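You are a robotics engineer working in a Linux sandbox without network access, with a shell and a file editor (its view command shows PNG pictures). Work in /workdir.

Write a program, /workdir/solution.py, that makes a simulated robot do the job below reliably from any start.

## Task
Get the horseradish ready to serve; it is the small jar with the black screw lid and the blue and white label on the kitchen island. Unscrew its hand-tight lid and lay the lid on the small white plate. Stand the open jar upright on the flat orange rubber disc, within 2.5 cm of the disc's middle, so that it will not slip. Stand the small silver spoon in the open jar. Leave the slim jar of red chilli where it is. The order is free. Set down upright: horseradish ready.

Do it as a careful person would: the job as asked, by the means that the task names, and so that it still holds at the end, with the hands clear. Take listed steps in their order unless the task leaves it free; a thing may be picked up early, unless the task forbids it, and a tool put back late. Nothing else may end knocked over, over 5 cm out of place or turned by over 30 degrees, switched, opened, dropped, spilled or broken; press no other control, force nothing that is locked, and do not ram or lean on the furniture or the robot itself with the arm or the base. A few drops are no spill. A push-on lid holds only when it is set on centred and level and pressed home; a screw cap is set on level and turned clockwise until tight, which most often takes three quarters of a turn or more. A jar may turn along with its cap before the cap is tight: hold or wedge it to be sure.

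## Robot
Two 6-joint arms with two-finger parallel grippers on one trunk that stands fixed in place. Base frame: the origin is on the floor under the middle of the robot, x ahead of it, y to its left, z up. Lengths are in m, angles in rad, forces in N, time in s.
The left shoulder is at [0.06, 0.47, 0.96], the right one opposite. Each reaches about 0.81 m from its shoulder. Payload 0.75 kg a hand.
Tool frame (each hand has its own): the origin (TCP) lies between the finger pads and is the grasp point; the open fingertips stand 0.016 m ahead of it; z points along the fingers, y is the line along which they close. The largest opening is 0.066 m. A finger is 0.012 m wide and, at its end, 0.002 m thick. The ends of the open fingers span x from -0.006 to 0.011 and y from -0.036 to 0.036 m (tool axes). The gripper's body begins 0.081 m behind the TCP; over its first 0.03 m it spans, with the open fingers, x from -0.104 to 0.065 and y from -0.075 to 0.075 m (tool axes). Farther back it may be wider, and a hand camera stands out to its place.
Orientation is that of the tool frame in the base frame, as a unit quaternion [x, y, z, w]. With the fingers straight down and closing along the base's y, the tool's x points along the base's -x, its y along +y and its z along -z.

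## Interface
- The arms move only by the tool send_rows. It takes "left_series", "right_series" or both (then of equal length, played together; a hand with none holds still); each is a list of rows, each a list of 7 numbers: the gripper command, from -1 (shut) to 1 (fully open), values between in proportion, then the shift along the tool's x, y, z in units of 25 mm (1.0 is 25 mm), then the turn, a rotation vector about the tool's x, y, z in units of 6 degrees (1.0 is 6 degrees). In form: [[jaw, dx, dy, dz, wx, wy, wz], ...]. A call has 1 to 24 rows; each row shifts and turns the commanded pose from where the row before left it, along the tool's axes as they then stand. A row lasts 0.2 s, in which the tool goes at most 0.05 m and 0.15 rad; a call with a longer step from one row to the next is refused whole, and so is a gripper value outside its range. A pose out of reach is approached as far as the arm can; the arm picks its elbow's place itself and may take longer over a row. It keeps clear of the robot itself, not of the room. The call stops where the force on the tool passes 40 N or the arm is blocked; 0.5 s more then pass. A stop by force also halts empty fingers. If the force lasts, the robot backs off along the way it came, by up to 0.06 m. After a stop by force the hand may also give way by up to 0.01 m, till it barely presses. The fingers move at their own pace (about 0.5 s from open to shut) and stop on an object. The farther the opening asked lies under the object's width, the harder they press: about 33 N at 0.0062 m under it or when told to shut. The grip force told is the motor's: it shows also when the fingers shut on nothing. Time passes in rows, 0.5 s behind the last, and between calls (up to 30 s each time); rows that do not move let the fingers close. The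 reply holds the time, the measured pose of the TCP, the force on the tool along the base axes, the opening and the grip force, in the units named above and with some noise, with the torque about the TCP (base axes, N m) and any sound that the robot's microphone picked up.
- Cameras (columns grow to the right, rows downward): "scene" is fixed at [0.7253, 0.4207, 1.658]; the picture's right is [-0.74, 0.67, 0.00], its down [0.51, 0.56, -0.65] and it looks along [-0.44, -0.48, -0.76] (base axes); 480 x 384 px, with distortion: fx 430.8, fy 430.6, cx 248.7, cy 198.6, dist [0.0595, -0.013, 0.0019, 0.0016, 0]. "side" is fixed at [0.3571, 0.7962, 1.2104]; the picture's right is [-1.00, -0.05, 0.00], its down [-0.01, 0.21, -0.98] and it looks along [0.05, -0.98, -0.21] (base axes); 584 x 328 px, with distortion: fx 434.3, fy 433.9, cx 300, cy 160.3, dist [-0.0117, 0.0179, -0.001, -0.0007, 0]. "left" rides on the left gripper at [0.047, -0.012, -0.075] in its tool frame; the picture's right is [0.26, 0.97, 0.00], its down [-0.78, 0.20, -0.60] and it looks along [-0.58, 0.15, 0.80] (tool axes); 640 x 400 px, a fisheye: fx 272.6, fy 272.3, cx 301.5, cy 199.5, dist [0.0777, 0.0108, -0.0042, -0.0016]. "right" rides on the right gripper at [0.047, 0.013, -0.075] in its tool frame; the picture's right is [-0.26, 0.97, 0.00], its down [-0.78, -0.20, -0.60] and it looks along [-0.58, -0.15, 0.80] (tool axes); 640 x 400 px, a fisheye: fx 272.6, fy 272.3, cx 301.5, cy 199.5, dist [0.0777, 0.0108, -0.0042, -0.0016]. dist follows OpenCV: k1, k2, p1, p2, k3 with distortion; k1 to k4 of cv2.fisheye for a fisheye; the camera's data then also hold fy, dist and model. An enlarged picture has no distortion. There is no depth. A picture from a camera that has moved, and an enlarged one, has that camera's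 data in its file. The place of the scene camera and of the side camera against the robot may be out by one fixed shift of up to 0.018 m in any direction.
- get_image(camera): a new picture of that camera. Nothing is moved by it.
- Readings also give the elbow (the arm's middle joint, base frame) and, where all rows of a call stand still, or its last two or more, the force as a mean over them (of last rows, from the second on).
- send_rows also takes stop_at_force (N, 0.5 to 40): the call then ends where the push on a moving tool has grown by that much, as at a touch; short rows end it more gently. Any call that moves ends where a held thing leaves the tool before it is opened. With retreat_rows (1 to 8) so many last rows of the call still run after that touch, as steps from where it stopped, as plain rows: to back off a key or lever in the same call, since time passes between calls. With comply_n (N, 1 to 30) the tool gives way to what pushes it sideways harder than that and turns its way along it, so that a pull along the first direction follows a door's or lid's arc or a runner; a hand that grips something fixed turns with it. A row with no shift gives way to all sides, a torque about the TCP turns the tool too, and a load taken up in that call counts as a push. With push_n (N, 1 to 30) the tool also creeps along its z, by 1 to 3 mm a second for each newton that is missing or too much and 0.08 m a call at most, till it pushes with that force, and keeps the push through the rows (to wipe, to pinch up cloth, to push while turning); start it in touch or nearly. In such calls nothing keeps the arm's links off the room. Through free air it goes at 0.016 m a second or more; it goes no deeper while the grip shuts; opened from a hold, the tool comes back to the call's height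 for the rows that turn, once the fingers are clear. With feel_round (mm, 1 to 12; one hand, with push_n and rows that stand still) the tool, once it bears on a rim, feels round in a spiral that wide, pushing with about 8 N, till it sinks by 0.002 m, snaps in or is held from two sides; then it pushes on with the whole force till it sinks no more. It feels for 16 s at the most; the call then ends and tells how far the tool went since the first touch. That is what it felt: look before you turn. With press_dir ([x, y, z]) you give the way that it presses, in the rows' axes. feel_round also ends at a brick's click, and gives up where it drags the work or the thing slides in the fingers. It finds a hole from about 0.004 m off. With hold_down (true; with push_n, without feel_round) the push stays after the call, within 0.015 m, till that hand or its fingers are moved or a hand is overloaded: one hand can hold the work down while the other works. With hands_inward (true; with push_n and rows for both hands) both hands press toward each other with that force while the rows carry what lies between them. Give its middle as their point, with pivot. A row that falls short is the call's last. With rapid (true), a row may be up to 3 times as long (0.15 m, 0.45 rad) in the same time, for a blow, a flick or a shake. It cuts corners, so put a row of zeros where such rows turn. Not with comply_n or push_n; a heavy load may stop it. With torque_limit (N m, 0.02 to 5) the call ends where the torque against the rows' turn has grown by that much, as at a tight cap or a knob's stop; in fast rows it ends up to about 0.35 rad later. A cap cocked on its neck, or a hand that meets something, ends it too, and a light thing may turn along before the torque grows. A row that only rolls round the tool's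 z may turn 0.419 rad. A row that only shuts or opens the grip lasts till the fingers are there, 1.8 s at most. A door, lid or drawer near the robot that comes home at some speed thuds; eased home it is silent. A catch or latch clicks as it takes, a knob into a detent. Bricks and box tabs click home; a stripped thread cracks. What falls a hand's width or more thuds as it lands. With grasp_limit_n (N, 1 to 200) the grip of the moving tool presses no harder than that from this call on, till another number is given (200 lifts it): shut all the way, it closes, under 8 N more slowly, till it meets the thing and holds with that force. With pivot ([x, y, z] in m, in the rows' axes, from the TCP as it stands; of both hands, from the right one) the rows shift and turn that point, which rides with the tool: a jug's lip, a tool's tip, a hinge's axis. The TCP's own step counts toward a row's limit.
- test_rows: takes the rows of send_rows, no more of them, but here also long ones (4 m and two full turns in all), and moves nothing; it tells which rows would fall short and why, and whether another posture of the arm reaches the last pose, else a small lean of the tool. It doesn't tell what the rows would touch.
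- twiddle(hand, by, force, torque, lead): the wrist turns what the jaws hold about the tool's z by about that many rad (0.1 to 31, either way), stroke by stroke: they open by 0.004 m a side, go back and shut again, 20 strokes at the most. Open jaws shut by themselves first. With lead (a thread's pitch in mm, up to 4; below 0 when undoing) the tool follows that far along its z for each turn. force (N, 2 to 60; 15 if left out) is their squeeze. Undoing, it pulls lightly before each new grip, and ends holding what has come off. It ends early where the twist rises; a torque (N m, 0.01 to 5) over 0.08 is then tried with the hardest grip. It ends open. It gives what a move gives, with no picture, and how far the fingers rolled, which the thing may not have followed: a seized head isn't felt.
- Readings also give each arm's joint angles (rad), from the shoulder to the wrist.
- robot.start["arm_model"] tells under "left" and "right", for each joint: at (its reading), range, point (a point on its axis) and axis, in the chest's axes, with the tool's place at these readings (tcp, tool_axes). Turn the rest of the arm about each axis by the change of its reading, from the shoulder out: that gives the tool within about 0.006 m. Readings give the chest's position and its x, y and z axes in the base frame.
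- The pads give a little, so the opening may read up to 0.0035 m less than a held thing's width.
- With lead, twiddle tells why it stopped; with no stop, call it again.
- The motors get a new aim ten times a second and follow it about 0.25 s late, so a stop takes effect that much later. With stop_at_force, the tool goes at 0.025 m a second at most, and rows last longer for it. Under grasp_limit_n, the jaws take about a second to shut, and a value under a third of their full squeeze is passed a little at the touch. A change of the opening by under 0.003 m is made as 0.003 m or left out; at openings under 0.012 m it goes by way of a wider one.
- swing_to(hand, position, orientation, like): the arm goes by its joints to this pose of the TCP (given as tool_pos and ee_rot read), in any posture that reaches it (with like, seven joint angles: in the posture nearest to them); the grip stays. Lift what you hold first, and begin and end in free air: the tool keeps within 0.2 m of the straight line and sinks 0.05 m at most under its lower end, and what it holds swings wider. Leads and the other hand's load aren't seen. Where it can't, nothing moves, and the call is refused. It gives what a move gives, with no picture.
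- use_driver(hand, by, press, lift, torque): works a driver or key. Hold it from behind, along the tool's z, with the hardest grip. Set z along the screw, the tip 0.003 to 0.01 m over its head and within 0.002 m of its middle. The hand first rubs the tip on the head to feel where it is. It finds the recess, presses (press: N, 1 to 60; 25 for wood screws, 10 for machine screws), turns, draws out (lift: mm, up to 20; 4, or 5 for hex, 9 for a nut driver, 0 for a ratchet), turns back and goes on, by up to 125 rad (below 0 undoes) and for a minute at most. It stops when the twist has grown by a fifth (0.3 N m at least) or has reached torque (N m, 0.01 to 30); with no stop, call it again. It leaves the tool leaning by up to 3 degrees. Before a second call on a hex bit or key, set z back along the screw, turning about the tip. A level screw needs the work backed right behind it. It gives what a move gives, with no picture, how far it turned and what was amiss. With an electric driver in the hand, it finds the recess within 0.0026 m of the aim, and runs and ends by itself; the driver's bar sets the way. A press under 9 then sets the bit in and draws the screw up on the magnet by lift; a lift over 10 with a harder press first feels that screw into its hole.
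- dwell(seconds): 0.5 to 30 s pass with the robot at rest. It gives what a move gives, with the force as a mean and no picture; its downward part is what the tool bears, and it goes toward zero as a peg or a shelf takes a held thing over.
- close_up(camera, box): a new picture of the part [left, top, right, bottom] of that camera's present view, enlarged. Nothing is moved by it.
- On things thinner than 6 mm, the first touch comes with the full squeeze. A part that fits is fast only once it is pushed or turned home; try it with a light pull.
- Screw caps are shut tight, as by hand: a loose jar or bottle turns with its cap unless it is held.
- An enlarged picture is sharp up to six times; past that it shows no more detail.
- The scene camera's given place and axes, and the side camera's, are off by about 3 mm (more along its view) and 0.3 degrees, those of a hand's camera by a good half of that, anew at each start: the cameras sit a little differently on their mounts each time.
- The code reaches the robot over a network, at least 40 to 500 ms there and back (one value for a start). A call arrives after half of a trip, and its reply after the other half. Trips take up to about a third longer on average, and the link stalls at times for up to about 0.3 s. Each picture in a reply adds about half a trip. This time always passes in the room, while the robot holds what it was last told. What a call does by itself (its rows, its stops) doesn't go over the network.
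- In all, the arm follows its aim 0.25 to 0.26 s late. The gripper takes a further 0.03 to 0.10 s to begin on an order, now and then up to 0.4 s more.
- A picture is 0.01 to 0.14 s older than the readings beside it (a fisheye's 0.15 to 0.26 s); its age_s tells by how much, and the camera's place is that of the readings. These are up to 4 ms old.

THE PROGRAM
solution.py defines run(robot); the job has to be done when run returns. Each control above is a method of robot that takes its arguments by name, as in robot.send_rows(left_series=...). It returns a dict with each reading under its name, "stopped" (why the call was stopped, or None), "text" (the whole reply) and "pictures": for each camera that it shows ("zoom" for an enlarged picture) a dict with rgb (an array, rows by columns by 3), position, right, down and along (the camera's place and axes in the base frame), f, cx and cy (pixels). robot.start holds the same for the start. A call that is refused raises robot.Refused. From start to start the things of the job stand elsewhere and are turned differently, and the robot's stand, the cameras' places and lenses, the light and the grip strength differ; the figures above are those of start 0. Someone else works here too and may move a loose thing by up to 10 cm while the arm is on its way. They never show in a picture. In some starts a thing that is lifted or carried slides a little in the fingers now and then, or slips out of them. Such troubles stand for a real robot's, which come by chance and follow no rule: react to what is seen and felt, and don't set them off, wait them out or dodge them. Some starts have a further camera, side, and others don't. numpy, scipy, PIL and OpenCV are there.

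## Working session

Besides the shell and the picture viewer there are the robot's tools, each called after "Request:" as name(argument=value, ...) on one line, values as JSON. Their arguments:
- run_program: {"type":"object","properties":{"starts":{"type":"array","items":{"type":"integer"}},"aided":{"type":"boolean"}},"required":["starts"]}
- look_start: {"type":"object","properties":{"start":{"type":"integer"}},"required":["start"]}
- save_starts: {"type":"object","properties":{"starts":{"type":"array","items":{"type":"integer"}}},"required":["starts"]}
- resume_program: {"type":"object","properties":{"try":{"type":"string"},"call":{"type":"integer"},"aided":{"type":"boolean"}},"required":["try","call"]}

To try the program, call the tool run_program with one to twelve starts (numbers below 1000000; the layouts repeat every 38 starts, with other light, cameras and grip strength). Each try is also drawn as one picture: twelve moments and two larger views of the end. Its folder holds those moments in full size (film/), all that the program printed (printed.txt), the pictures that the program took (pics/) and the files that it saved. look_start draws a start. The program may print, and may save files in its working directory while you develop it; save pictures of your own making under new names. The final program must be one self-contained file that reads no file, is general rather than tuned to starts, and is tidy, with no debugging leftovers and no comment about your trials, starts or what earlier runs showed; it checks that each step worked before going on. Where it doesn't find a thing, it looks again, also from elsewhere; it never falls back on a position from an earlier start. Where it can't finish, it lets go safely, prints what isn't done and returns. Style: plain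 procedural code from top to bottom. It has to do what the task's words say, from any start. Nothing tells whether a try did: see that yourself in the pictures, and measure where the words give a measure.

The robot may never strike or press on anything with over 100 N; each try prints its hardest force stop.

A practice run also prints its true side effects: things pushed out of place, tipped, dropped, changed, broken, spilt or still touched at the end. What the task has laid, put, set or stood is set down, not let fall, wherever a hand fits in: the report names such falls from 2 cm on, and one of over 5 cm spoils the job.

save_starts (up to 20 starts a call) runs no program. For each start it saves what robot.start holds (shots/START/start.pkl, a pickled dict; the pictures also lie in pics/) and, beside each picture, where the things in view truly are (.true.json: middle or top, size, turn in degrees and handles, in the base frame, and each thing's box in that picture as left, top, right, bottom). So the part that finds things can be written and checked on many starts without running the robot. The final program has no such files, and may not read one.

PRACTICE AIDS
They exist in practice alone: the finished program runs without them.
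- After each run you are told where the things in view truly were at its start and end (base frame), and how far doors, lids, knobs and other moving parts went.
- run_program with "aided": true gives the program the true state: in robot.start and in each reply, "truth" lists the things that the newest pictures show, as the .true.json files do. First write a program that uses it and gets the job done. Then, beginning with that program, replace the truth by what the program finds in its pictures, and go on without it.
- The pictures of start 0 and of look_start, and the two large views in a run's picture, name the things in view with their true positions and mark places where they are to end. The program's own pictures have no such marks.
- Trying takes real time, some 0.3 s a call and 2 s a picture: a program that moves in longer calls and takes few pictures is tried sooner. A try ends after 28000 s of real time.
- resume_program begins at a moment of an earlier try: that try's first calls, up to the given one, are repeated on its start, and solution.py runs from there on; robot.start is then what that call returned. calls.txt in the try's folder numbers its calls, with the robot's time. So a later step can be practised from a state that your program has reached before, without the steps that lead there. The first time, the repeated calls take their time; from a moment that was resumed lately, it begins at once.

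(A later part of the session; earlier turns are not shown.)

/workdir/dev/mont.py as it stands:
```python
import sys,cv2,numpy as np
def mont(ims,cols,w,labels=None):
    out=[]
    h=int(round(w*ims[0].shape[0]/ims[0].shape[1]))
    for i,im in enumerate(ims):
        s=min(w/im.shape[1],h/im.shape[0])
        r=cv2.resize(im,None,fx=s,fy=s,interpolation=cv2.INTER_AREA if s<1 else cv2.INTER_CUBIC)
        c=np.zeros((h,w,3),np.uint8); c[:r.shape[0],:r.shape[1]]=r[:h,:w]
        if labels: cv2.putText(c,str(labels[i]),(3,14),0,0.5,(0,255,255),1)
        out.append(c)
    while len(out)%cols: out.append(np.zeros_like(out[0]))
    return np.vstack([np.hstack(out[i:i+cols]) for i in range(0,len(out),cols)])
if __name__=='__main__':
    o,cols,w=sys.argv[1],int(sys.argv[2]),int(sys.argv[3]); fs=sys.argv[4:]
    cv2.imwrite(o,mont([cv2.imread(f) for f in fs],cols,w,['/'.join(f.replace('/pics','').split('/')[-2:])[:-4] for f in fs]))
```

View /workdir/dev/m1.png

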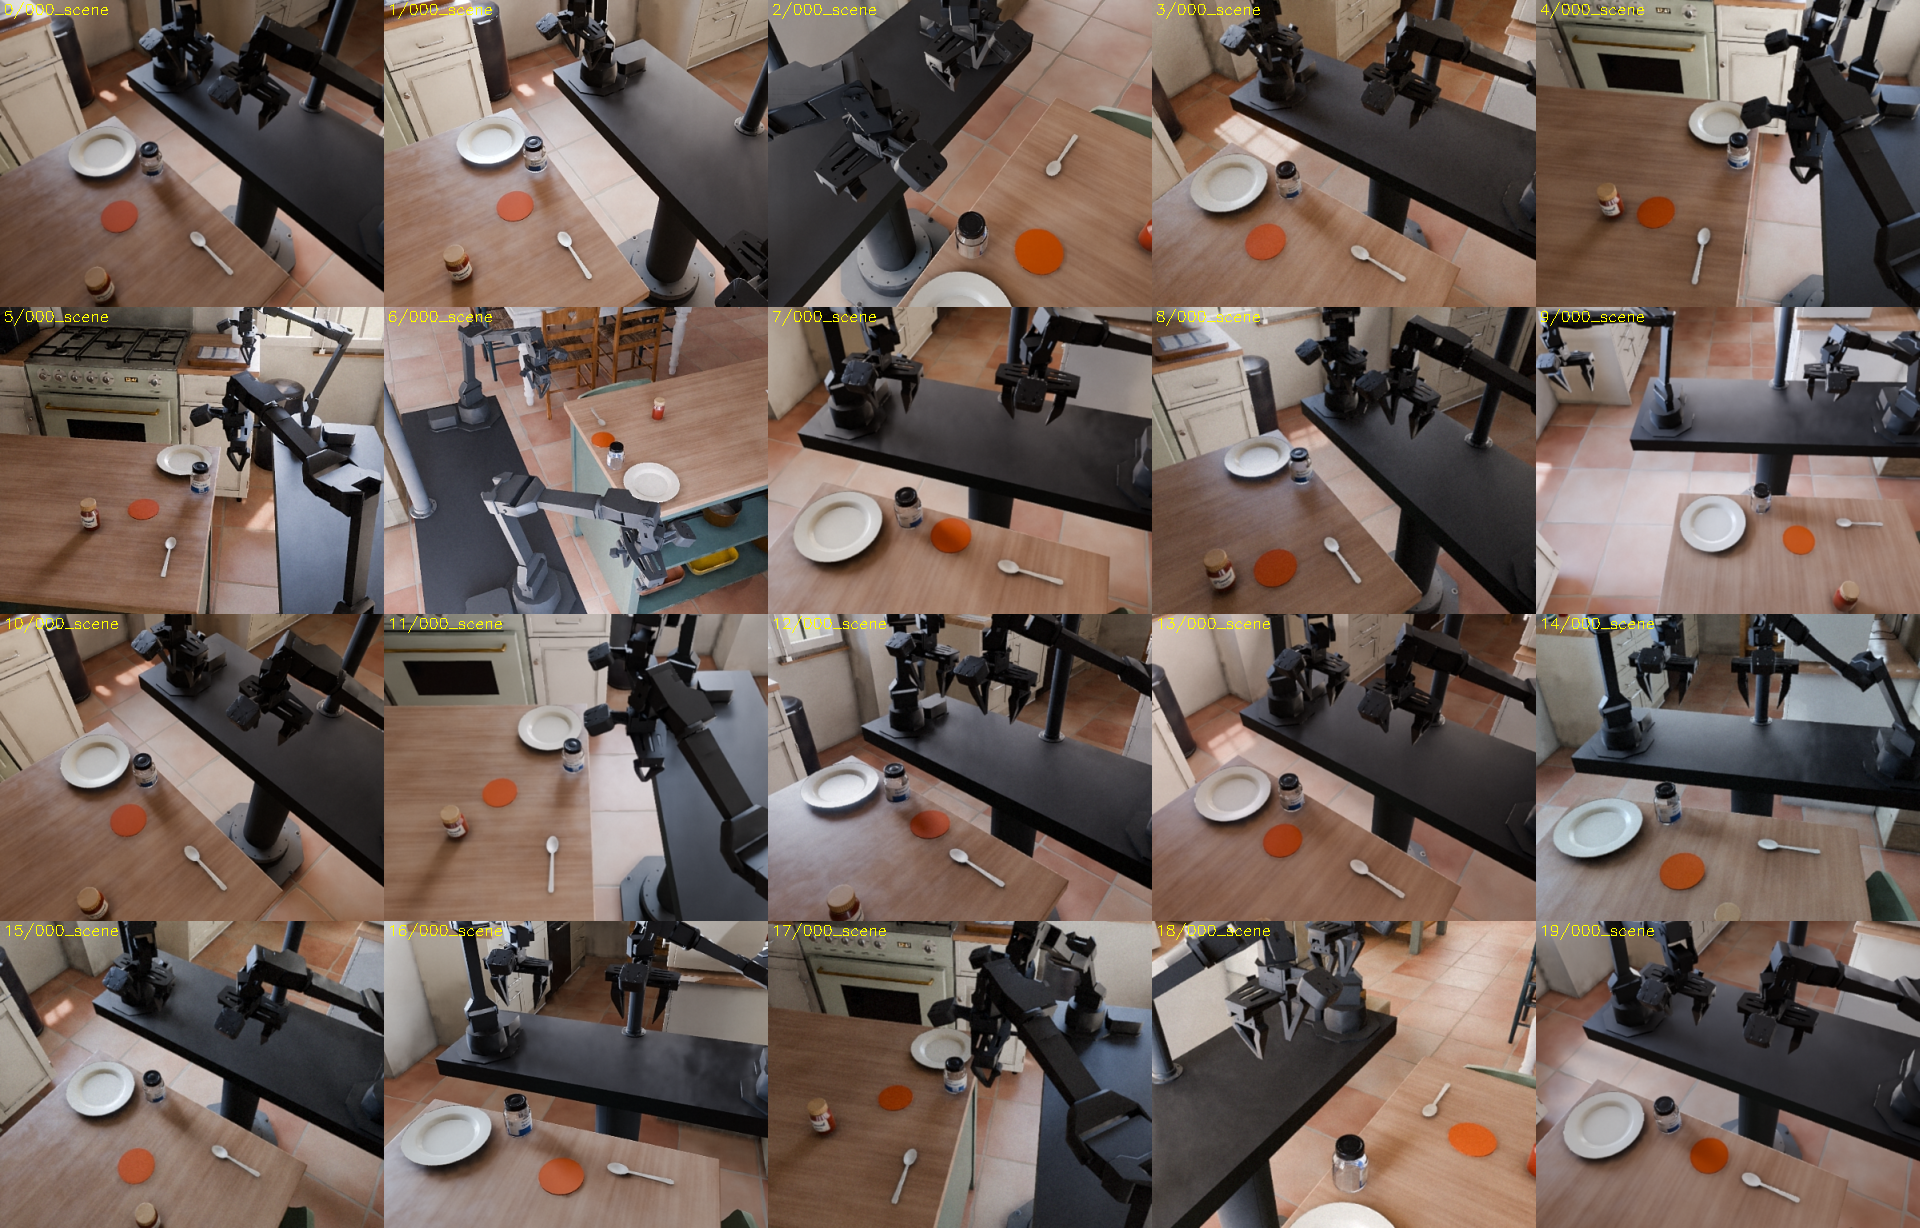

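View /workdir/dev/m2.png

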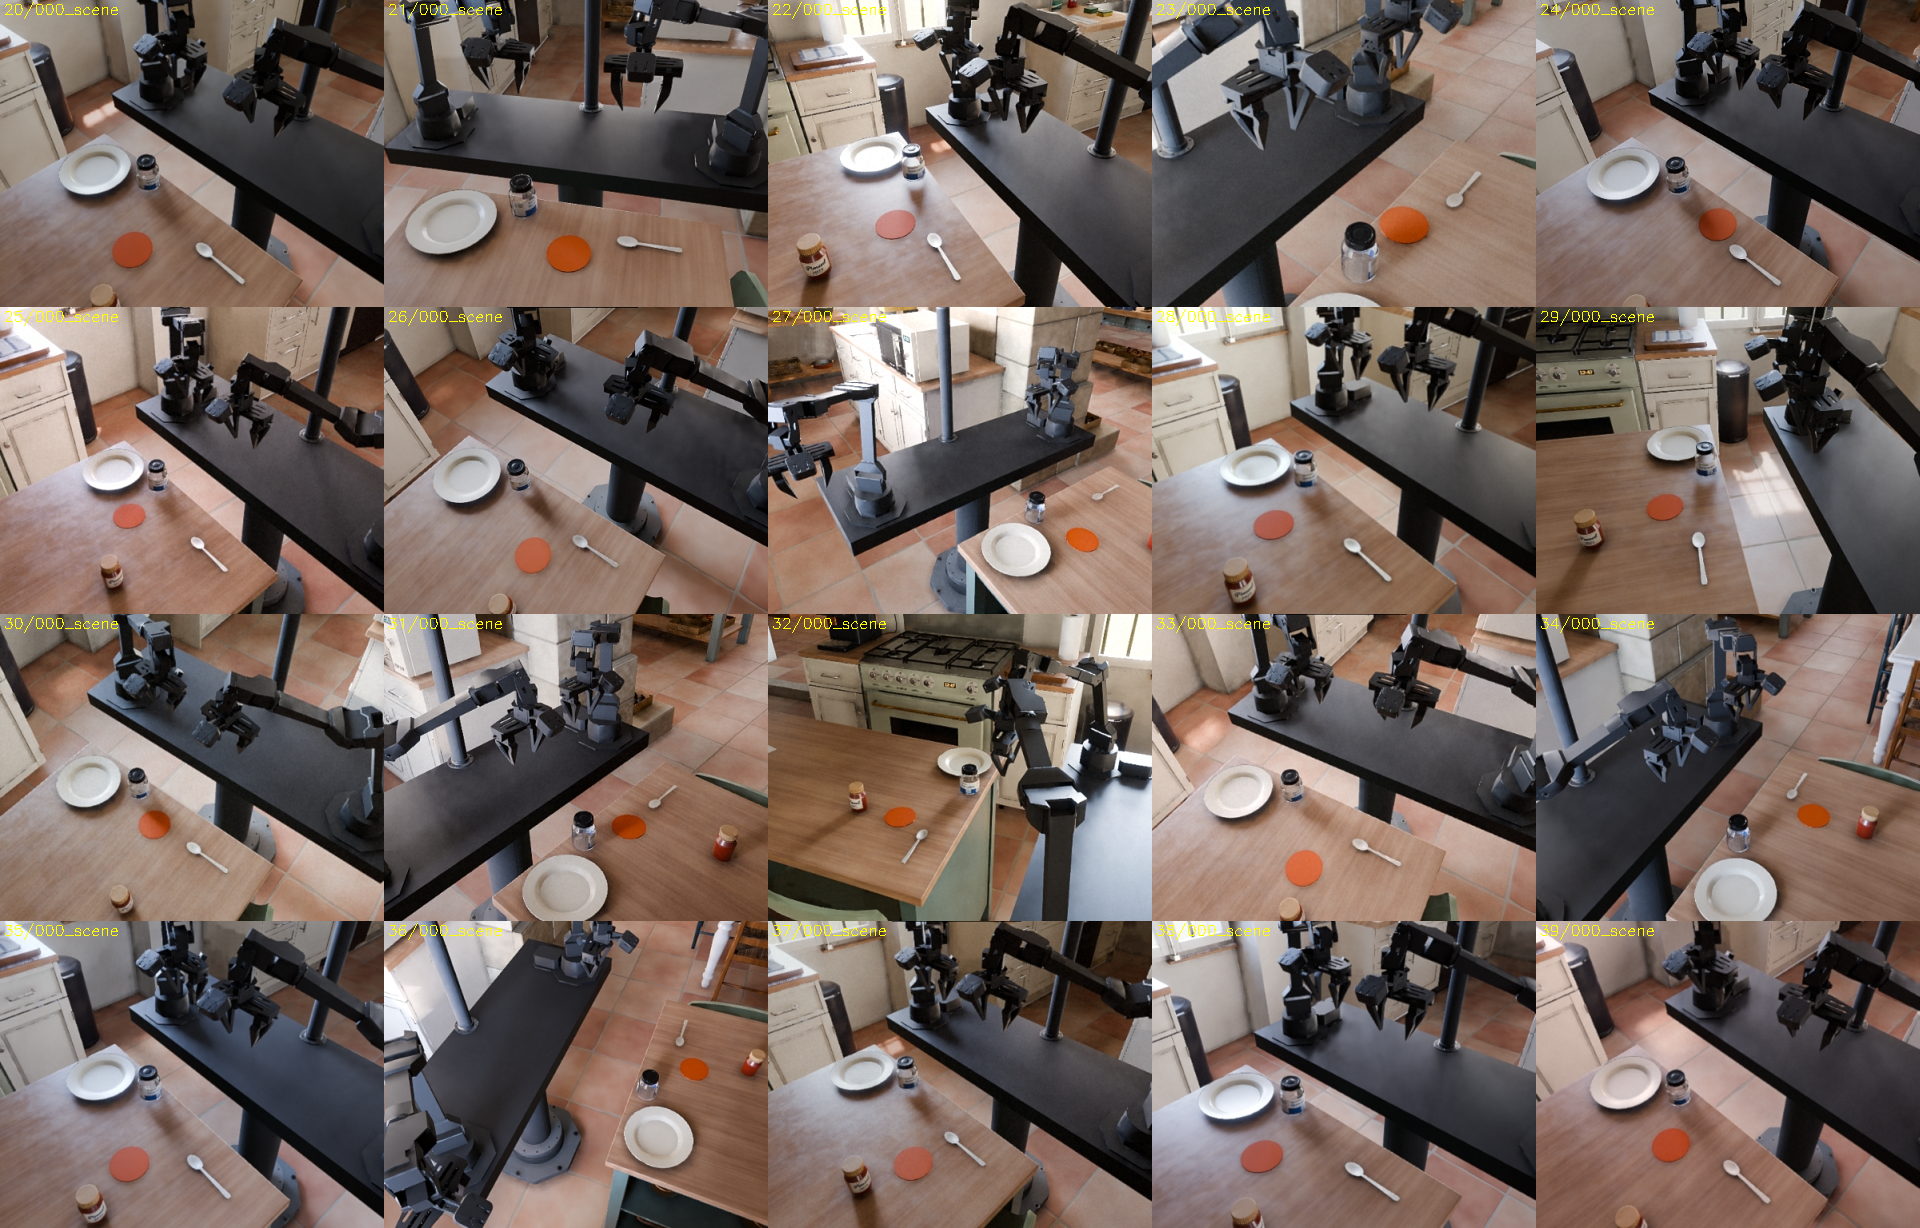

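```bash
cd /workdir; python3 dev/mont.py dev/m1.png 4 480 $(for s in 0 1 2 5 6 9 18 27 31 33 34 36; do echo shots/$s/pics/000_side.png; done)
python3 dev/mont.py dev/m2.png 4 480 $(for s in 1 5 6 9 27 36; do echo shots/$s/pics/000_left.png shots/$s/pics/000_right.png; done)
python3 - <<'E'
import pickle,json,glob
for s in range(40):
    d=pickle.load(open(f'shots/{s}/start.pkl','rb'))
    print(s,d['left_tool_pos'],d['right_tool_pos'],d['left_ee_rot'],d['right_ee_rot'],d['pictures']['side']['position'], d['pictures']['scene']['f'])
for f in glob.glob('shots/5/pics/*.true.json'):
    for t in json.load(open(f))['things']:
        if 'herb' in t['name']: print(t)
E
```

```text
0 [0.274, 0.0967, 1.1365] [0.2664, -0.1151, 1.1374] [0.0, 1.0, 0.006, -0.004] [0.0, 1.0, -0.005, -0.003] [0.3571 0.7962 1.2104] 430.8
1 [0.3966, 0.4695, 1.1327] [0.2834, -0.2125, 1.1384] [-0.001, 1.0, 0.001, -0.006] [0.0, 1.0, -0.004, -0.002] [1.1804 0.1748 1.3762] 505.4
2 [0.2821, 0.0693, 1.1369] [0.3092, -0.1733, 1.1376] [0.0, 1.0, 0.005, -0.003] [0.0, 1.0, -0.003, -0.002] [1.1003 0.1102 1.2405] 523.4
3 [0.2709, 0.1037, 1.1367] [0.299, -0.1904, 1.1592] [0.001, 1.0, 0.005, -0.003] [0.0, 1.0, -0.005, -0.003] [ 1.05   -0.2777  1.2379] 436.2
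4 [0.2732, 0.0997, 1.1373] [0.2623, -0.1237, 1.1371] [0.0, 1.0, 0.005, -0.003] [0.0, 1.0, -0.005, -0.003] [ 0.468  -0.6846  1.2226] 460.6
5 [0.3105, 0.171, 1.1371] [0.3004, -0.4706, 1.1585] [0.0, 1.0, 0.004, -0.004] [-0.001, 1.0, -0.001, -0.003] [1.2463 0.1413 1.3157] 523.4
6 [0.2628, 0.1224, 1.1377] [0.2511, -0.6589, 1.1253] [0.002, 1.0, 0.004, -0.003] [0.001, 1.0, 0.01, -0.011] [ 1.2138 -0.5858  1.324 ] 523.4
7 [0.264, 0.1213, 1.1372] [0.3121, -0.1675, 1.1375] [0.0, 1.0, 0.005, -0.003] [-0.001, 1.0, -0.004, -0.003] [1.2794 0.576  1.2814] 459.6
8 [0.265, 0.1186, 1.1374] [0.2738, -0.0958, 1.1366] [-0.001, 1.0, 0.004, -0.002] [-0.001, 1.0, -0.005, -0.003] [ 0.5914 -0.6563  1.237 ] 431.8
9 [0.279, 0.0786, 1.1374] [0.2496, -0.6603, 1.1383] [0.001, 1.0, 0.004, -0.003] [0.001, 1.0, 0.01, -0.009] [ 0.9038 -1.0124  1.3168] 426.0
10 [0.2803, 0.0747, 1.1366] [0.2972, -0.1929, 1.1383] [0.002, 1.0, 0.005, -0.004] [0.0, 1.0, -0.004, -0.002] [1.1288 0.1538 1.2206] 419.6
11 [0.2773, 0.0869, 1.1358] [0.2718, -0.1017, 1.1374] [0.0, 1.0, 0.007, -0.004] [-0.001, 1.0, -0.005, -0.003] [ 0.6852 -0.5965  1.3636] 453.8
12 [0.2753, 0.0911, 1.1369] [0.2645, -0.1193, 1.1379] [0.001, 1.0, 0.005, -0.003] [0.0, 1.0, -0.005, -0.003] [ 0.9817 -0.2194  1.3026] 434.4
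13 [0.2721, 0.1003, 1.1372] [0.2625, -0.1239, 1.1377] [0.001, 1.0, 0.004, -0.004] [0.0, 1.0, -0.004, -0.003] [0.4123 0.7478 1.3261] 425.3
14 [0.2849, 0.0556, 1.1358] [0.2979, -0.1916, 1.1374] [0.001, 1.0, 0.005, -0.003] [0.0, 1.0, -0.004, -0.004] [ 0.2914 -0.9927  1.465 ] 433.0
15 [0.2762, 0.0888, 1.1376] [0.3099, -0.1712, 1.1372] [0.002, 1.0, 0.004, -0.004] [0.0, 1.0, -0.004, -0.003] [ 0.5368 -0.6806  1.2422] 415.4
16 [0.2806, 0.0765, 1.1367] [0.287, -0.2074, 1.1383] [0.001, 1.0, 0.005, -0.003] [-0.002, 1.0, -0.004, -0.003] [0.881  0.9317 1.3984] 449.9
17 [0.3085, 0.1749, 1.1378] [0.2842, -0.0571, 1.136] [0.001, 1.0, 0.004, -0.003] [-0.001, 1.0, -0.006, -0.003] [1.1355 0.1069 1.2979] 461.2
18 [0.2593, 0.1311, 1.1662] [0.2765, -0.0875, 1.1365] [-0.001, 1.0, 0.006, -0.003] [0.0, 1.0, -0.006, -0.004] [0.8221 0.6742 1.2001] 523.4
19 [0.2723, 0.101, 1.1372] [0.2663, -0.1147, 1.1371] [0.001, 1.0, 0.005, -0.003] [0.0, 1.0, -0.005, -0.004] [ 0.8748 -0.8352  1.3874] 436.1
20 [0.2621, 0.125, 1.1374] [0.2633, -0.1215, 1.1379] [0.001, 1.0, 0.005, -0.003] [0.001, 1.0, -0.004, -0.002] [ 0.5803 -0.9523  1.4608] 438.8
21 [0.2994, 0.19, 1.1374] [0.2651, -0.1174, 1.1376] [0.001, 1.0, 0.004, -0.004] [0.0, 1.0, -0.004, -0.003] [0.4594 1.1248 1.4192] 448.5
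22 [0.2636, 0.1204, 1.1378] [0.2584, -0.131, 1.1374] [0.002, 1.0, 0.004, -0.002] [0.0, 1.0, -0.004, -0.004] [ 0.8882 -0.4072  1.3167] 424.7
23 [0.2975, 0.1932, 1.138] [0.2816, -0.0701, 1.1369] [0.0, 1.0, 0.004, -0.004] [-0.001, 1.0, -0.005, -0.004] [0.2809 0.8241 1.3051] 523.4
24 [0.275, 0.0944, 1.1375] [0.2729, -0.098, 1.1367] [0.0, 1.0, 0.004, -0.002] [0.0, 1.0, -0.005, -0.003] [ 1.0686 -0.1846  1.2144] 416.1
25 [0.2722, 0.1011, 1.137] [0.2572, -0.1335, 1.1377] [0.001, 1.0, 0.005, -0.003] [0.0, 1.0, -0.004, -0.002] [0.7997 0.6689 1.1972] 523.4
26 [0.2779, 0.0857, 1.1373] [0.2892, -0.2047, 1.1382] [0.001, 1.0, 0.005, -0.002] [0.0, 1.0, -0.004, -0.003] [0.9169 0.8808 1.532 ] 396.5
27 [0.2741, 0.0965, 1.137] [0.2447, -0.6651, 1.1326] [0.001, 1.0, 0.005, -0.003] [0.0, 1.0, 0.011, -0.01] [1.3313 0.0764 1.2317] 415.7
28 [0.265, 0.1192, 1.1376] [0.2717, -0.1027, 1.1372] [0.001, 1.0, 0.004, -0.003] [0.0, 1.0, -0.005, -0.003] [ 0.3653 -0.5988  1.3357] 440.3
29 [0.2817, 0.0718, 1.1366] [0.2587, -0.1301, 1.1374] [0.001, 1.0, 0.006, -0.003] [0.0, 1.0, -0.003, -0.003] [ 0.7857 -0.5532  1.3642] 418.6
30 [0.2707, 0.1046, 1.1373] [0.2629, -0.1234, 1.1376] [0.001, 1.0, 0.005, -0.003] [0.0, 1.0, -0.004, -0.003] [1.0074 0.2837 1.3275] 523.4
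31 [0.2564, 0.1363, 1.1374] [0.2748, -0.0933, 1.1368] [0.001, 1.0, 0.005, -0.003] [0.001, 1.0, -0.005, -0.003] [1.0043 0.3775 1.2984] 523.4
32 [0.2626, 0.1236, 1.1377] [0.2732, -0.0968, 1.137] [0.001, 1.0, 0.004, -0.002] [-0.001, 1.0, -0.004, -0.004] [ 0.6005 -0.6103  1.2563] 523.4
33 [0.2599, 0.1299, 1.1584] [0.2645, -0.1202, 1.1382] [0.0, 1.0, 0.005, -0.003] [0.0, 1.0, -0.004, -0.002] [ 0.6987 -0.5812  1.3532] 399.4
34 [0.2967, 0.1936, 1.1379] [0.2729, -0.0977, 1.1367] [0.001, 1.0, 0.004, -0.003] [-0.001, 1.0, -0.006, -0.003] [0.4293 0.8126 1.3333] 523.4
35 [0.2789, 0.0821, 1.1364] [0.2601, -0.1287, 1.1372] [0.001, 1.0, 0.006, -0.003] [-0.001, 1.0, -0.005, -0.003] [0.3882 0.7885 1.2613] 434.2
36 [0.2623, 0.124, 1.1373] [0.2526, -0.6578, 1.13] [0.002, 1.0, 0.004, -0.003] [0.0, 1.0, 0.011, -0.01] [ 0.9149 -0.9813  1.3839] 452.5
37 [0.2737, 0.097, 1.1372] [0.2587, -0.1313, 1.1375] [0.001, 1.0, 0.004, -0.004] [0.0, 1.0, -0.004, -0.003] [1.1501 0.0883 1.2756] 398.0
38 [0.2756, 0.0922, 1.1364] [0.2616, -0.1258, 1.1375] [0.001, 1.0, 0.006, -0.004] [0.0, 1.0, -0.004, -0.002] [ 0.9896 -0.3559  1.2691] 456.6
39 [0.2755, 0.0922, 1.1361] [0.3058, -0.179, 1.1381] [0.001, 1.0, 0.005, -0.003] [0.0, 1.0, -0.004, -0.003] [ 0.8247 -0.5791  1.1958] 420.5
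{'name': 'herb jar', 'centre': [0.7, 0.2, 0.942], 'size': [0.048, 0.048, 0.085], 'yaw': -180.0, 'tilt': 0, 'foot_top_z': [0.9, 0.985], 'box': [381, 254, 418, 321]}
{'name': 'herb jar', 'centre': [0.7, 0.2, 0.942], 'size': [0.048, 0.048, 0.085], 'yaw': -180.0, 'tilt': 0, 'foot_top_z': [0.9, 0.985], 'box': [99, 238, 126, 281]}
{'name': 'herb jar', 'centre': [0.7, 0.2, 0.942], 'size': [0.048, 0.048, 0.085], 'yaw': -180.0, 'tilt': 0, 'foot_top_z': [0.9, 0.985]}
{'name': 'herb jar', 'centre': [0.7, 0.2, 0.942], 'size': [0.048, 0.048, 0.085], 'yaw': -180.0, 'tilt': 0, 'foot_top_z': [0.9, 0.985], 'box': [249, 285, 281, 337]}
```

View /workdir/dev/m1.png

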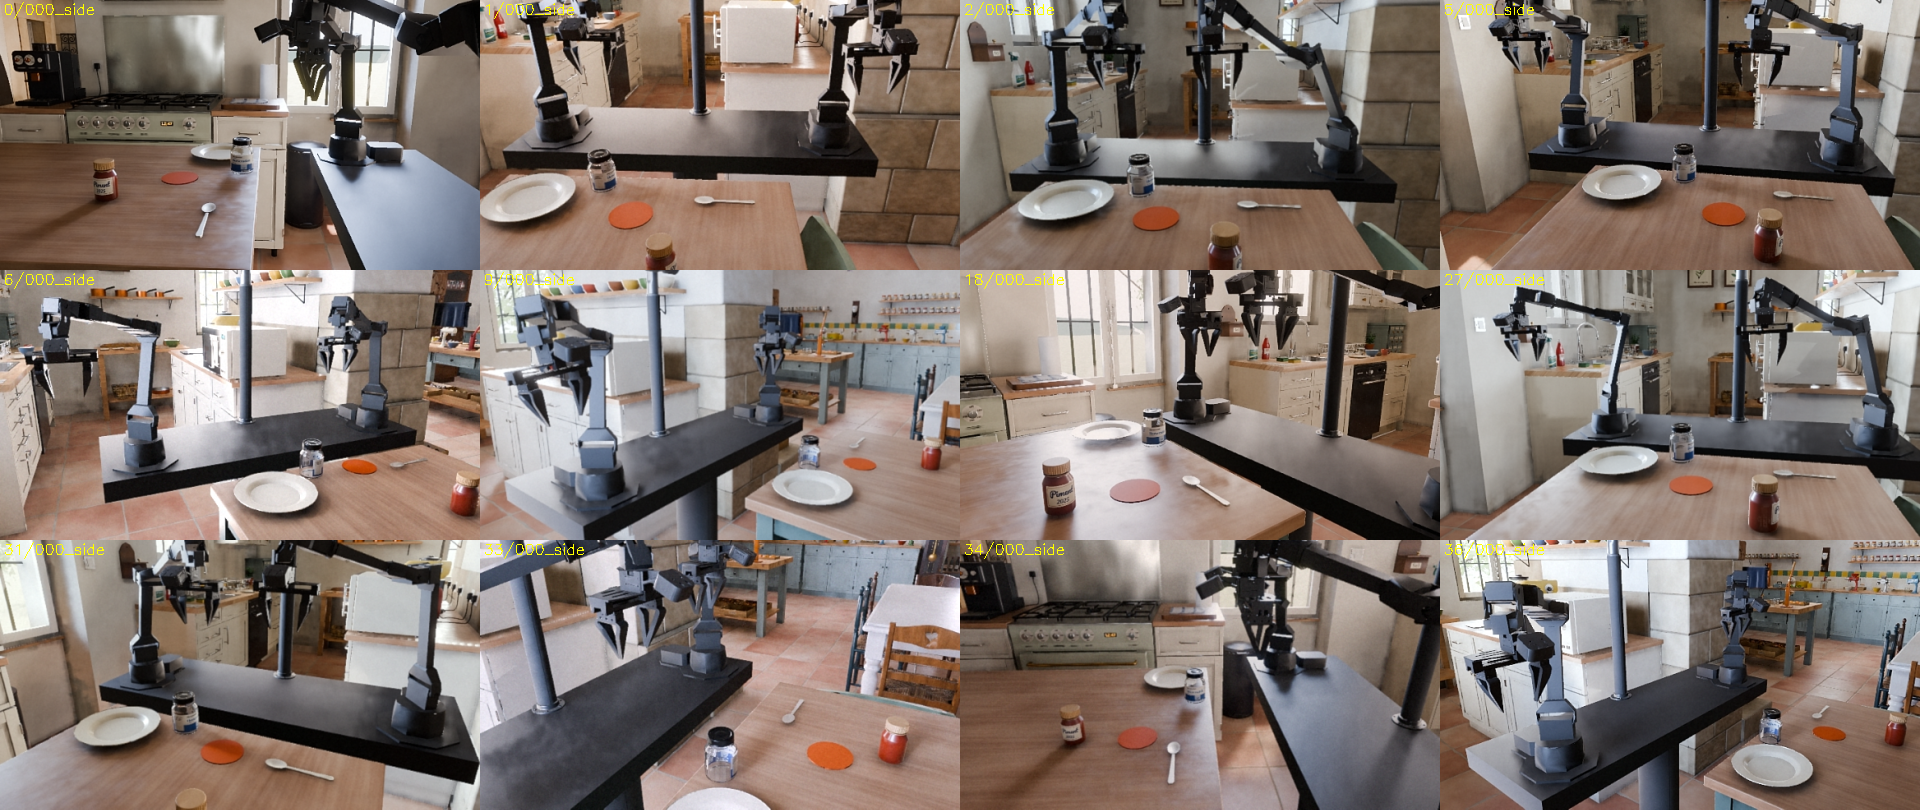

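View /workdir/dev/m2.png

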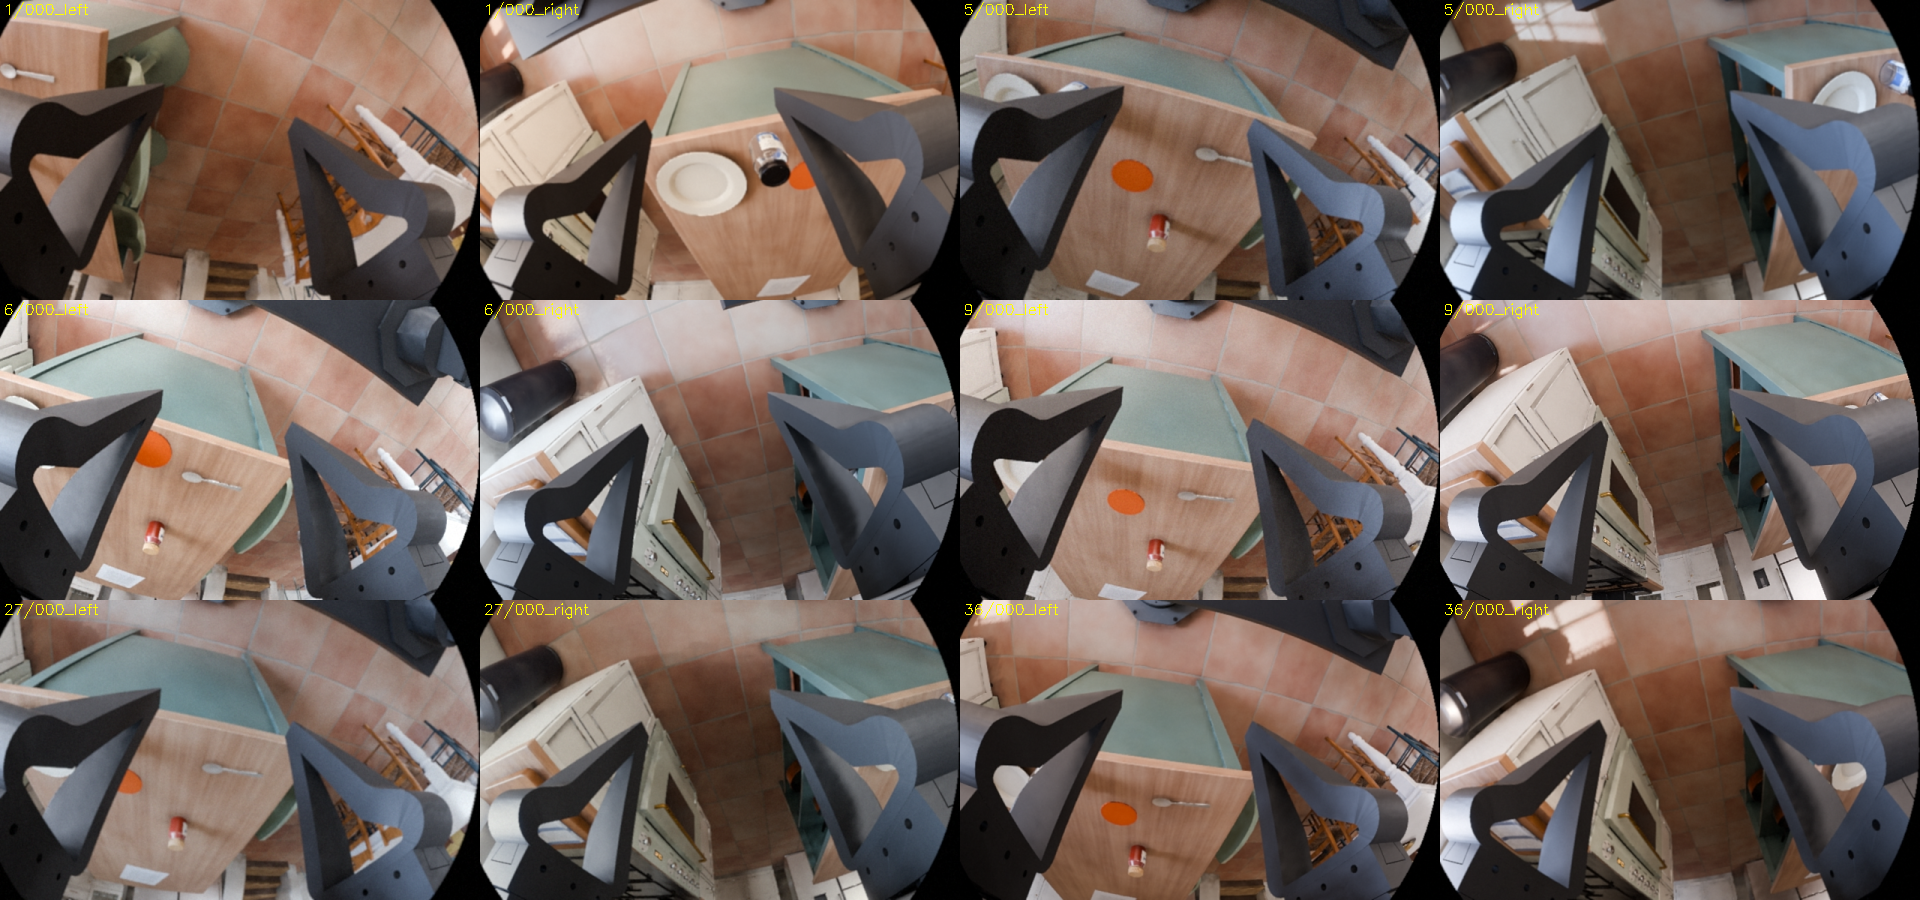

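```bash
cd /workdir; cat > dev/base.py <<'E'
import time, pickle
import numpy as np, cv2
from scipy.spatial.transform import Rotation as Rot
np.set_printoptions(precision=4, suppress=True, linewidth=200)

def pose(r, h):
    return np.array(r[h+'_tool_pos']), Rot.from_quat(r[h+'_ee_rot']).as_matrix()

def ori(az, pitch, roll=0.0):
    """tool z heading az, pitch below horizontal; D405 (-x) up"""
    z = np.array([np.cos(az)*np.cos(pitch), np.sin(az)*np.cos(pitch), -np.sin(pitch)])
    y = np.array([-np.sin(az), np.cos(az), 0])
    return np.column_stack([np.cross(y, z), y, z]) @ Rot.from_rotvec([0, 0, roll]).as_matrix()

def rows_to(p0, R0, p1, R1, jaw, step=0.03, turn=0.12):
    rv = Rot.from_matrix(R0.T @ R1).as_rotvec()
    n = int(max(1, np.ceil(np.linalg.norm(p1-p0)/step), np.ceil(np.linalg.norm(rv)/turn)))
    out = []
    for i in range(n):
        R = R0 @ Rot.from_rotvec(rv*i/n).as_matrix()
        out.append([jaw] + list(R.T @ (p1-p0)/n/0.025) + list(rv/n/np.radians(6)))
    return [[float(v) for v in r] for r in out]

def proj(c, p):
    d = np.array(p) - c['position']
    x, y = d @ c['right']/(d @ c['along']), d @ c['down']/(d @ c['along'])
    return c['cx'] + c['f']*x, c['cy'] + c['f']*y
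E
cat dev/base.py > solution.py; cat >> solution.py <<'E'

def run(robot):
    r = robot.start
    print(r.keys()); print(r.get('truth'))
    print([a for a in dir(robot) if not a.startswith('_')])
    def zoom(cam, p, w):
        c = robot.start['pictures'][cam]
        u, v = proj(c, p)
        z = robot.close_up(camera=cam, box=[int(u-w), max(0,int(v-w*.7)), int(u+w), int(v+w*.7)])
        print({k: v for k, v in z['pictures']['zoom'].items() if k != 'rgb'}, z['pictures']['zoom']['rgb'].shape, list(z['pictures']), list(z))
    zoom('side', [0.42, -0.1, 0.945], 45)
    zoom('scene', [0.47, 0.19, 0.9], 45)
    for i in range(3):
        t = time.time()
        r = robot.send_rows(left_series=[[1, 0, 0, 0, 0, 0, 0]]*2)
        print(time.time()-t, r['time_s'], r['left_tool_pos'], r['left_ee_rot'], list(r['pictures']))
    print(r['text'])
    p, R = pose(r, 'left')
    tp, tR = np.array([0.40, 0.33, 1.03]), ori(0, np.pi/2)
    r = robot.send_rows(left_series=rows_to(p, R, tp, tR, 1))
    print(r['text'])
    zoom('side', tp+[0, 0, 0.09], 150)
    for k in range(2):
        p, R = pose(r, 'left')
        r = robot.send_rows(left_series=rows_to(p, R, p, R@Rot.from_rotvec([0,0,np.pi/2*(-1)]).as_matrix(), 1))
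        print(r['text'])
        zoom('side', tp+[0, 0, 0.09], 150)
    print(robot.test_rows(right_series=[[1,-10,8,6,0,0,0]]))
E
```

```text
(no output)
```

Request:
run_program(starts=[0], aided=true)

```text
start 0: the program ran to its end; ended at 15 s after 12 calls; force stops 0; side effects: none; picture: runs/003_start0/film.png
truly, at the start (base frame, m): horseradish jar middle [0.42, -0.1, 0.943], turned -180.0 degrees; rubber jar ring middle [0.572, -0.035, 0.901], turned -29.0 degrees; coffee spoon middle [0.47, 0.19, 0.903], turned -90.0 degrees; mustard jar top [0.42, -0.1, 0.904], turned -180.0 degrees; lid middle [0.42, -0.1, 0.983], turned 180.0 degrees; small plate middle [0.49, -0.24, 0.911], turned -180.0 degrees
truly, at the end (base frame, m): horseradish jar middle [0.42, -0.1, 0.943], turned -180.0 degrees; rubber jar ring middle [0.572, -0.035, 0.901], turned -29.0 degrees; coffee spoon middle [0.47, 0.19, 0.903], turned -90.0 degrees; mustard jar top [0.42, -0.1, 0.904], turned -180.0 degrees; lid middle [0.42, -0.1, 0.983], turned 180.0 degrees; small plate middle [0.49, -0.24, 0.911], turned -180.0 degrees; herb jar middle [0.7, 0.1, 0.942], turned -180.0 degrees; right stool seat middle [0.659, 0.258, 0.747], slid to 0.135 (shut 0.0, open 0.14)
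truly, parts that move: right stool seat slides from 0 (shut) to 140 (open) mm: 135 at the start, 135 to 135 on the way, 135 at the end
orce: 0.1
left_joint angles: [0.379, 0.04, 0.0, 1.635, 0.019, 1.47, 3.058]
left_elbow: [0.127, 0.444, 1.2571]
left hand out of reach, approached as far as the arm can: row 11 (row 11: joint 6 at its end (1 is at the shoulder); short by 0.002 m and 0.122 rad)
right_tool_pos: [0.2662, -0.1151, 1.1375]
right_ee_rot: [0.0, 1.0, -0.004, -0.004]
right_force: [1.0, 2.4, 1.4]
right_torque: [-0.13, -0.04, -0.02]
right_opening: 0.0661
right_gripper_force: 0.1
right_joint angles: [1.044, 0.243, 0.0, 0.986, 0.003, 1.923, 1.044]
right_elbow: [0.125, -0.358, 1.237]
left joints allow a turn about the tool's z of: [6.109, 0.0]
chest position: [0.0002, 0.0001, 0.9598]
chest axes: [[1.0, 0.0, 0.0], [0.0, 1.0, 0.0], [0.0, 0.0, 1.0]]
{'position': array([0.3571, 0.7962, 1.2104]), 'right': array([-0.9985, -0.0544,  0.    ]), 'down': array([-0.0116,  0.2123, -0.9771]), 'along': array([ 0.0532, -0.9757, -0.2126]), 'f': 675.2, 'cx': 316.7, 'cy': 179.4, 'age_s': 0.047} (327, 584, 3) ['zoom'] ['stopped', 'text', '1.55 times; it has an f, cx and cy of its own', 'truth', 'pictures']
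{'stopped': None, 'text': 'right hand would fall short: row 1 (row 1: the arm is stretched; short by 0.239 m and 0.0 rad; no clear posture reaches the last pose from here)', 'right hand would fall short': 'row 1 (row 1: the arm is stretched; short by 0.239 m and 0.0 rad; no clear posture reaches the last pose from here)', 'truth': [{'name': 'horseradish jar', 'centre': [0.42, -0.1, 0.943], 'size': [0.06, 0.06, 0.086], 'yaw': -180.0, 'tilt': 0, 'foot_top_z': [0.9, 0.986]}, {'name': 'rubber jar ring', 'centre': [0.572, -0.035, 0.901], 'size': [0.092, 0.092, 0.003], 'yaw': -29.0, 'tilt': 0, 'foot_top_z': [0.9, 0.903]}, {'name': 'coffee spoon', 'centre': [0.47, 0.19, 0.903], 'size': [0.135, 0.028, 0.006], 'yaw': -90.0, 'tilt': 0, 'foot_top_z': [0.9, 0.906]}, {'name': 'mustard jar', 'top': [0.42, -0.1, 0.904], 'size': [0.04, 0.04], 'yaw': -180.0}, {'name': 'lid', 'centre': [0.42, -0.1, 0.983], 'size': [0.051, 0.051, 0.013], 'yaw': 180.0, 'tilt': 0, 'foot_top_z': [0.976, 0.989]}, {'name': 'small plate', 'centre': [0.49, -0.24, 0.911], 'size': [0.19, 0.19, 0.022], 'yaw': -180.0, 'tilt': 0, 'foot_top_z': [0.9, 0.922]}, {'name': 'herb jar', 'centre': [0.7, 0.1, 0.942], 'size': [0.048, 0.048, 0.085], 'yaw': -180.0, 'tilt': 0, 'foot_top_z': [0.9, 0.985]}, {'name': 'right stool seat', 'centre': [0.659, 0.258, 0.747], 'moves': 'slides', 'axis': [0.0, 0.0, 1.0], 'now': 0.135, 'shut_open': [0.0, 0.14]}], 'pictures': {}}
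```

```bash
cd /workdir; ls -R runs/003_start0 | head -50; cat runs/003_start0/calls.txt | cut -c1-200; grep -v "^right_\|^chest\|^\[{" runs/003_start0/printed.txt | cut -c1-420; cd runs/003_start0/pics; python3 /workdir/dev/mont.py /workdir/dev/m1.png 3 600 *zoom*.png
```

```text
runs/003_start0:
calls.txt
film
film.png
pics
printed.txt
solution.py

runs/003_start0/film:
00_0s.png
01_0s.png
02_7s.png
03_7s.png
04_7s.png
05_7s.png
06_14s.png
07_14s.png
08_14s.png
09_14s.png
10_15s.png
11_15s.png

runs/003_start0/pics:
000_left.json
000_left.png
000_right.json
000_right.png
000_scene.json
000_scene.png
000_side.json
000_side.png
001_zoom.json
001_zoom.png
002_zoom.json
002_zoom.png
008_zoom.json
008_zoom.png
010_zoom.json
010_zoom.png
013_zoom.json
013_zoom.png
1 0.2 s close_up
2 0.6 s close_up
3 1.9 s send_rows
4 3.1 s send_rows
5 4.3 s send_rows
6 7.1 s send_rows
7 7.3 s close_up
8 11.1 s send_rows
9 11.3 s close_up
10 14.4 s send_rows
11 14.7 s close_up
12 15.1 s test_rows
dict_keys(['stopped', 'text', 'time_s', 'left_tool_pos', 'left_ee_rot', 'left_force', 'left_torque', 'left_opening', 'left_gripper_force', 'left_joint angles', 'left_elbow', 'right_tool_pos', 'right_ee_rot', 'right_force', 'right_torque', 'right_opening', 'right_gripper_force', 'right_joint angles', 'right_elbow', 'chest position', 'chest axes', 'truth', 'pictures', 'arm_model'])
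['Refused', 'start']
{'position': array([0.3571, 0.7962, 1.2104]), 'right': array([-0.9985, -0.0544,  0.    ]), 'down': array([-0.0116,  0.2123, -0.9771]), 'along': array([ 0.0532, -0.9757, -0.2126]), 'f': 2251.8, 'cx': 328.1, 'cy': 1.7, 'age_s': 0.028} (327, 584, 3) ['zoom'] ['stopped', 'text', '5.18 times; it has an f, cx and cy of its own', 'truth', 'pictures']
{'position': array([0.7253, 0.4207, 1.658 ]), 'right': array([-0.7391,  0.6736,  0.    ]), 'down': array([ 0.512 ,  0.5618, -0.6497]), 'along': array([-0.4377, -0.4802, -0.7602]), 'f': 2308.4, 'cx': 148.1, 'cy': -472.1, 'age_s': 0.037} (384, 480, 3) ['zoom'] ['stopped', 'text', '5.36 times; it has an f, cx and cy of its own', 'truth', 'pictures']
3.2696053981781006 1.9 [0.2739, 0.0967, 1.1365] [0.0, 1.0, 0.006, -0.004] []
4.3409037590026855 3.1 [0.2739, 0.0967, 1.1365] [0.0, 1.0, 0.006, -0.004] []
4.439115047454834 4.3 [0.274, 0.0968, 1.1365] [0.0, 1.0, 0.006, -0.004] []
time_s: 4.3
left_tool_pos: [0.274, 0.0968, 1.1365]
left_ee_rot: [0.0, 1.0, 0.006, -0.004]
left_force: [-1.0, 0.9, -1.9]
left_mean force: [-0.82, 0.9, -1.06]
left_torque: [-0.1, -0.12, 0.05]
left_opening: 0.0661
left_gripper_force: 0.2
left_joint angles: [1.049, 0.337, 0.0, 0.85, 0.002, 1.97, 1.049]
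left_elbow: [0.1371, 0.335, 1.2239]
left joints allow a turn about the tool's z of: [4.014, -1.92]
time_s: 7.1
left_tool_pos: [0.401, 0.3283, 1.0286]
left_ee_rot: [0.001, 1.0, -0.001, -0.004]
left_force: [9.9, -4.6, 6.4]
left_torque: [0.17, 0.32, 0.01]
left_opening: 0.0661
left_gripper_force: 0.2
left_joint angles: [0.391, 0.042, 0.0, 1.625, 0.005, 1.482, 0.389]
left_elbow: [0.1271, 0.4418, 1.2571]
left joints allow a turn about the tool's z of: [3.316, -2.618]
{'position': array([0.3571, 0.7962, 1.2104]), 'right': array([-0.9985, -0.0544,  0.    ]), 'down': array([-0.0116,  0.2123, -0.9771]), 'along': array([ 0.0532, -0.9757, -0.2126]), 'f': 675.2, 'cx': 316.7, 'cy': 179.4, 'age_s': 0.022} (327, 584, 3) ['zoom'] ['stopped', 'text', '1.55 times; it has an f, cx and cy of its own', 'truth', 'pictures']
time_s: 11.1
left_tool_pos: [0.4007, 0.3293, 1.0262]
left_ee_rot: [-0.703, 0.711, 0.002, -0.008]
left_force: [3.8, -2.1, 0.0]
left_torque: [0.07, 0.1, -0.04]
left_opening: 0.0661
left_gripper_force: 0.1
left_joint angles: [0.384, 0.042, 0.0, 1.634, 0.014, 1.475, 1.941]
left_elbow: [0.1271, 0.443, 1.2569]
left joints allow a turn about the tool's z of: [4.887, -1.047]
{'position': array([0.3571, 0.7962, 1.2104]), 'right': array([-0.9985, -0.0544,  0.    ]), 'down': array([-0.0116,  0.2123, -0.9771]), 'along': array([ 0.0532, -0.9757, -0.2126]), 'f': 675.2, 'cx': 316.7, 'cy': 179.4, 'age_s': 0.024} (327, 584, 3) ['zoom'] ['stopped', 'text', '1.55 times; it has an f, cx and cy of its own', 'truth', 'pictures']
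time_s: 14.4
left_tool_pos: [0.4014, 0.3304, 1.0262]
left_ee_rot: [0.974, -0.227, -0.004, 0.009]
left_force: [5.4, -2.6, 0.1]
left_torque: [0.03, -0.19, -0.03]
left_opening: 0.0661
left_gripper_force: 0.1
left_joint angles: [0.379, 0.04, 0.0, 1.635, 0.019, 1.47, 3.058]
left_elbow: [0.127, 0.444, 1.2571]
left hand out of reach, approached as far as the arm can: row 11 (row 11: joint 6 at its end (1 is at the shoulder); short by 0.002 m and 0.122 rad)
left joints allow a turn about the tool's z of: [6.109, 0.0]
{'position': array([0.3571, 0.7962, 1.2104]), 'right': array([-0.9985, -0.0544,  0.    ]), 'down': array([-0.0116,  0.2123, -0.9771]), 'along': array([ 0.0532, -0.9757, -0.2126]), 'f': 675.2, 'cx': 316.7, 'cy': 179.4, 'age_s': 0.047} (327, 584, 3) ['zoom'] ['stopped', 'text', '1.55 times; it has an f, cx and cy of its own', 'truth', 'pictures']
{'stopped': None, 'text': 'right hand would fall short: row 1 (row 1: the arm is stretched; short by 0.239 m and 0.0 rad; no clear posture reaches the last pose from here)', 'right hand would fall short': 'row 1 (row 1: the arm is stretched; short by 0.239 m and 0.0 rad; no clear posture reaches the last pose from here)', 'truth': [{'name': 'horseradish jar', 'centre': [0.42, -0.1, 0.943], 'size': [0.06, 0.06, 0.086]
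```

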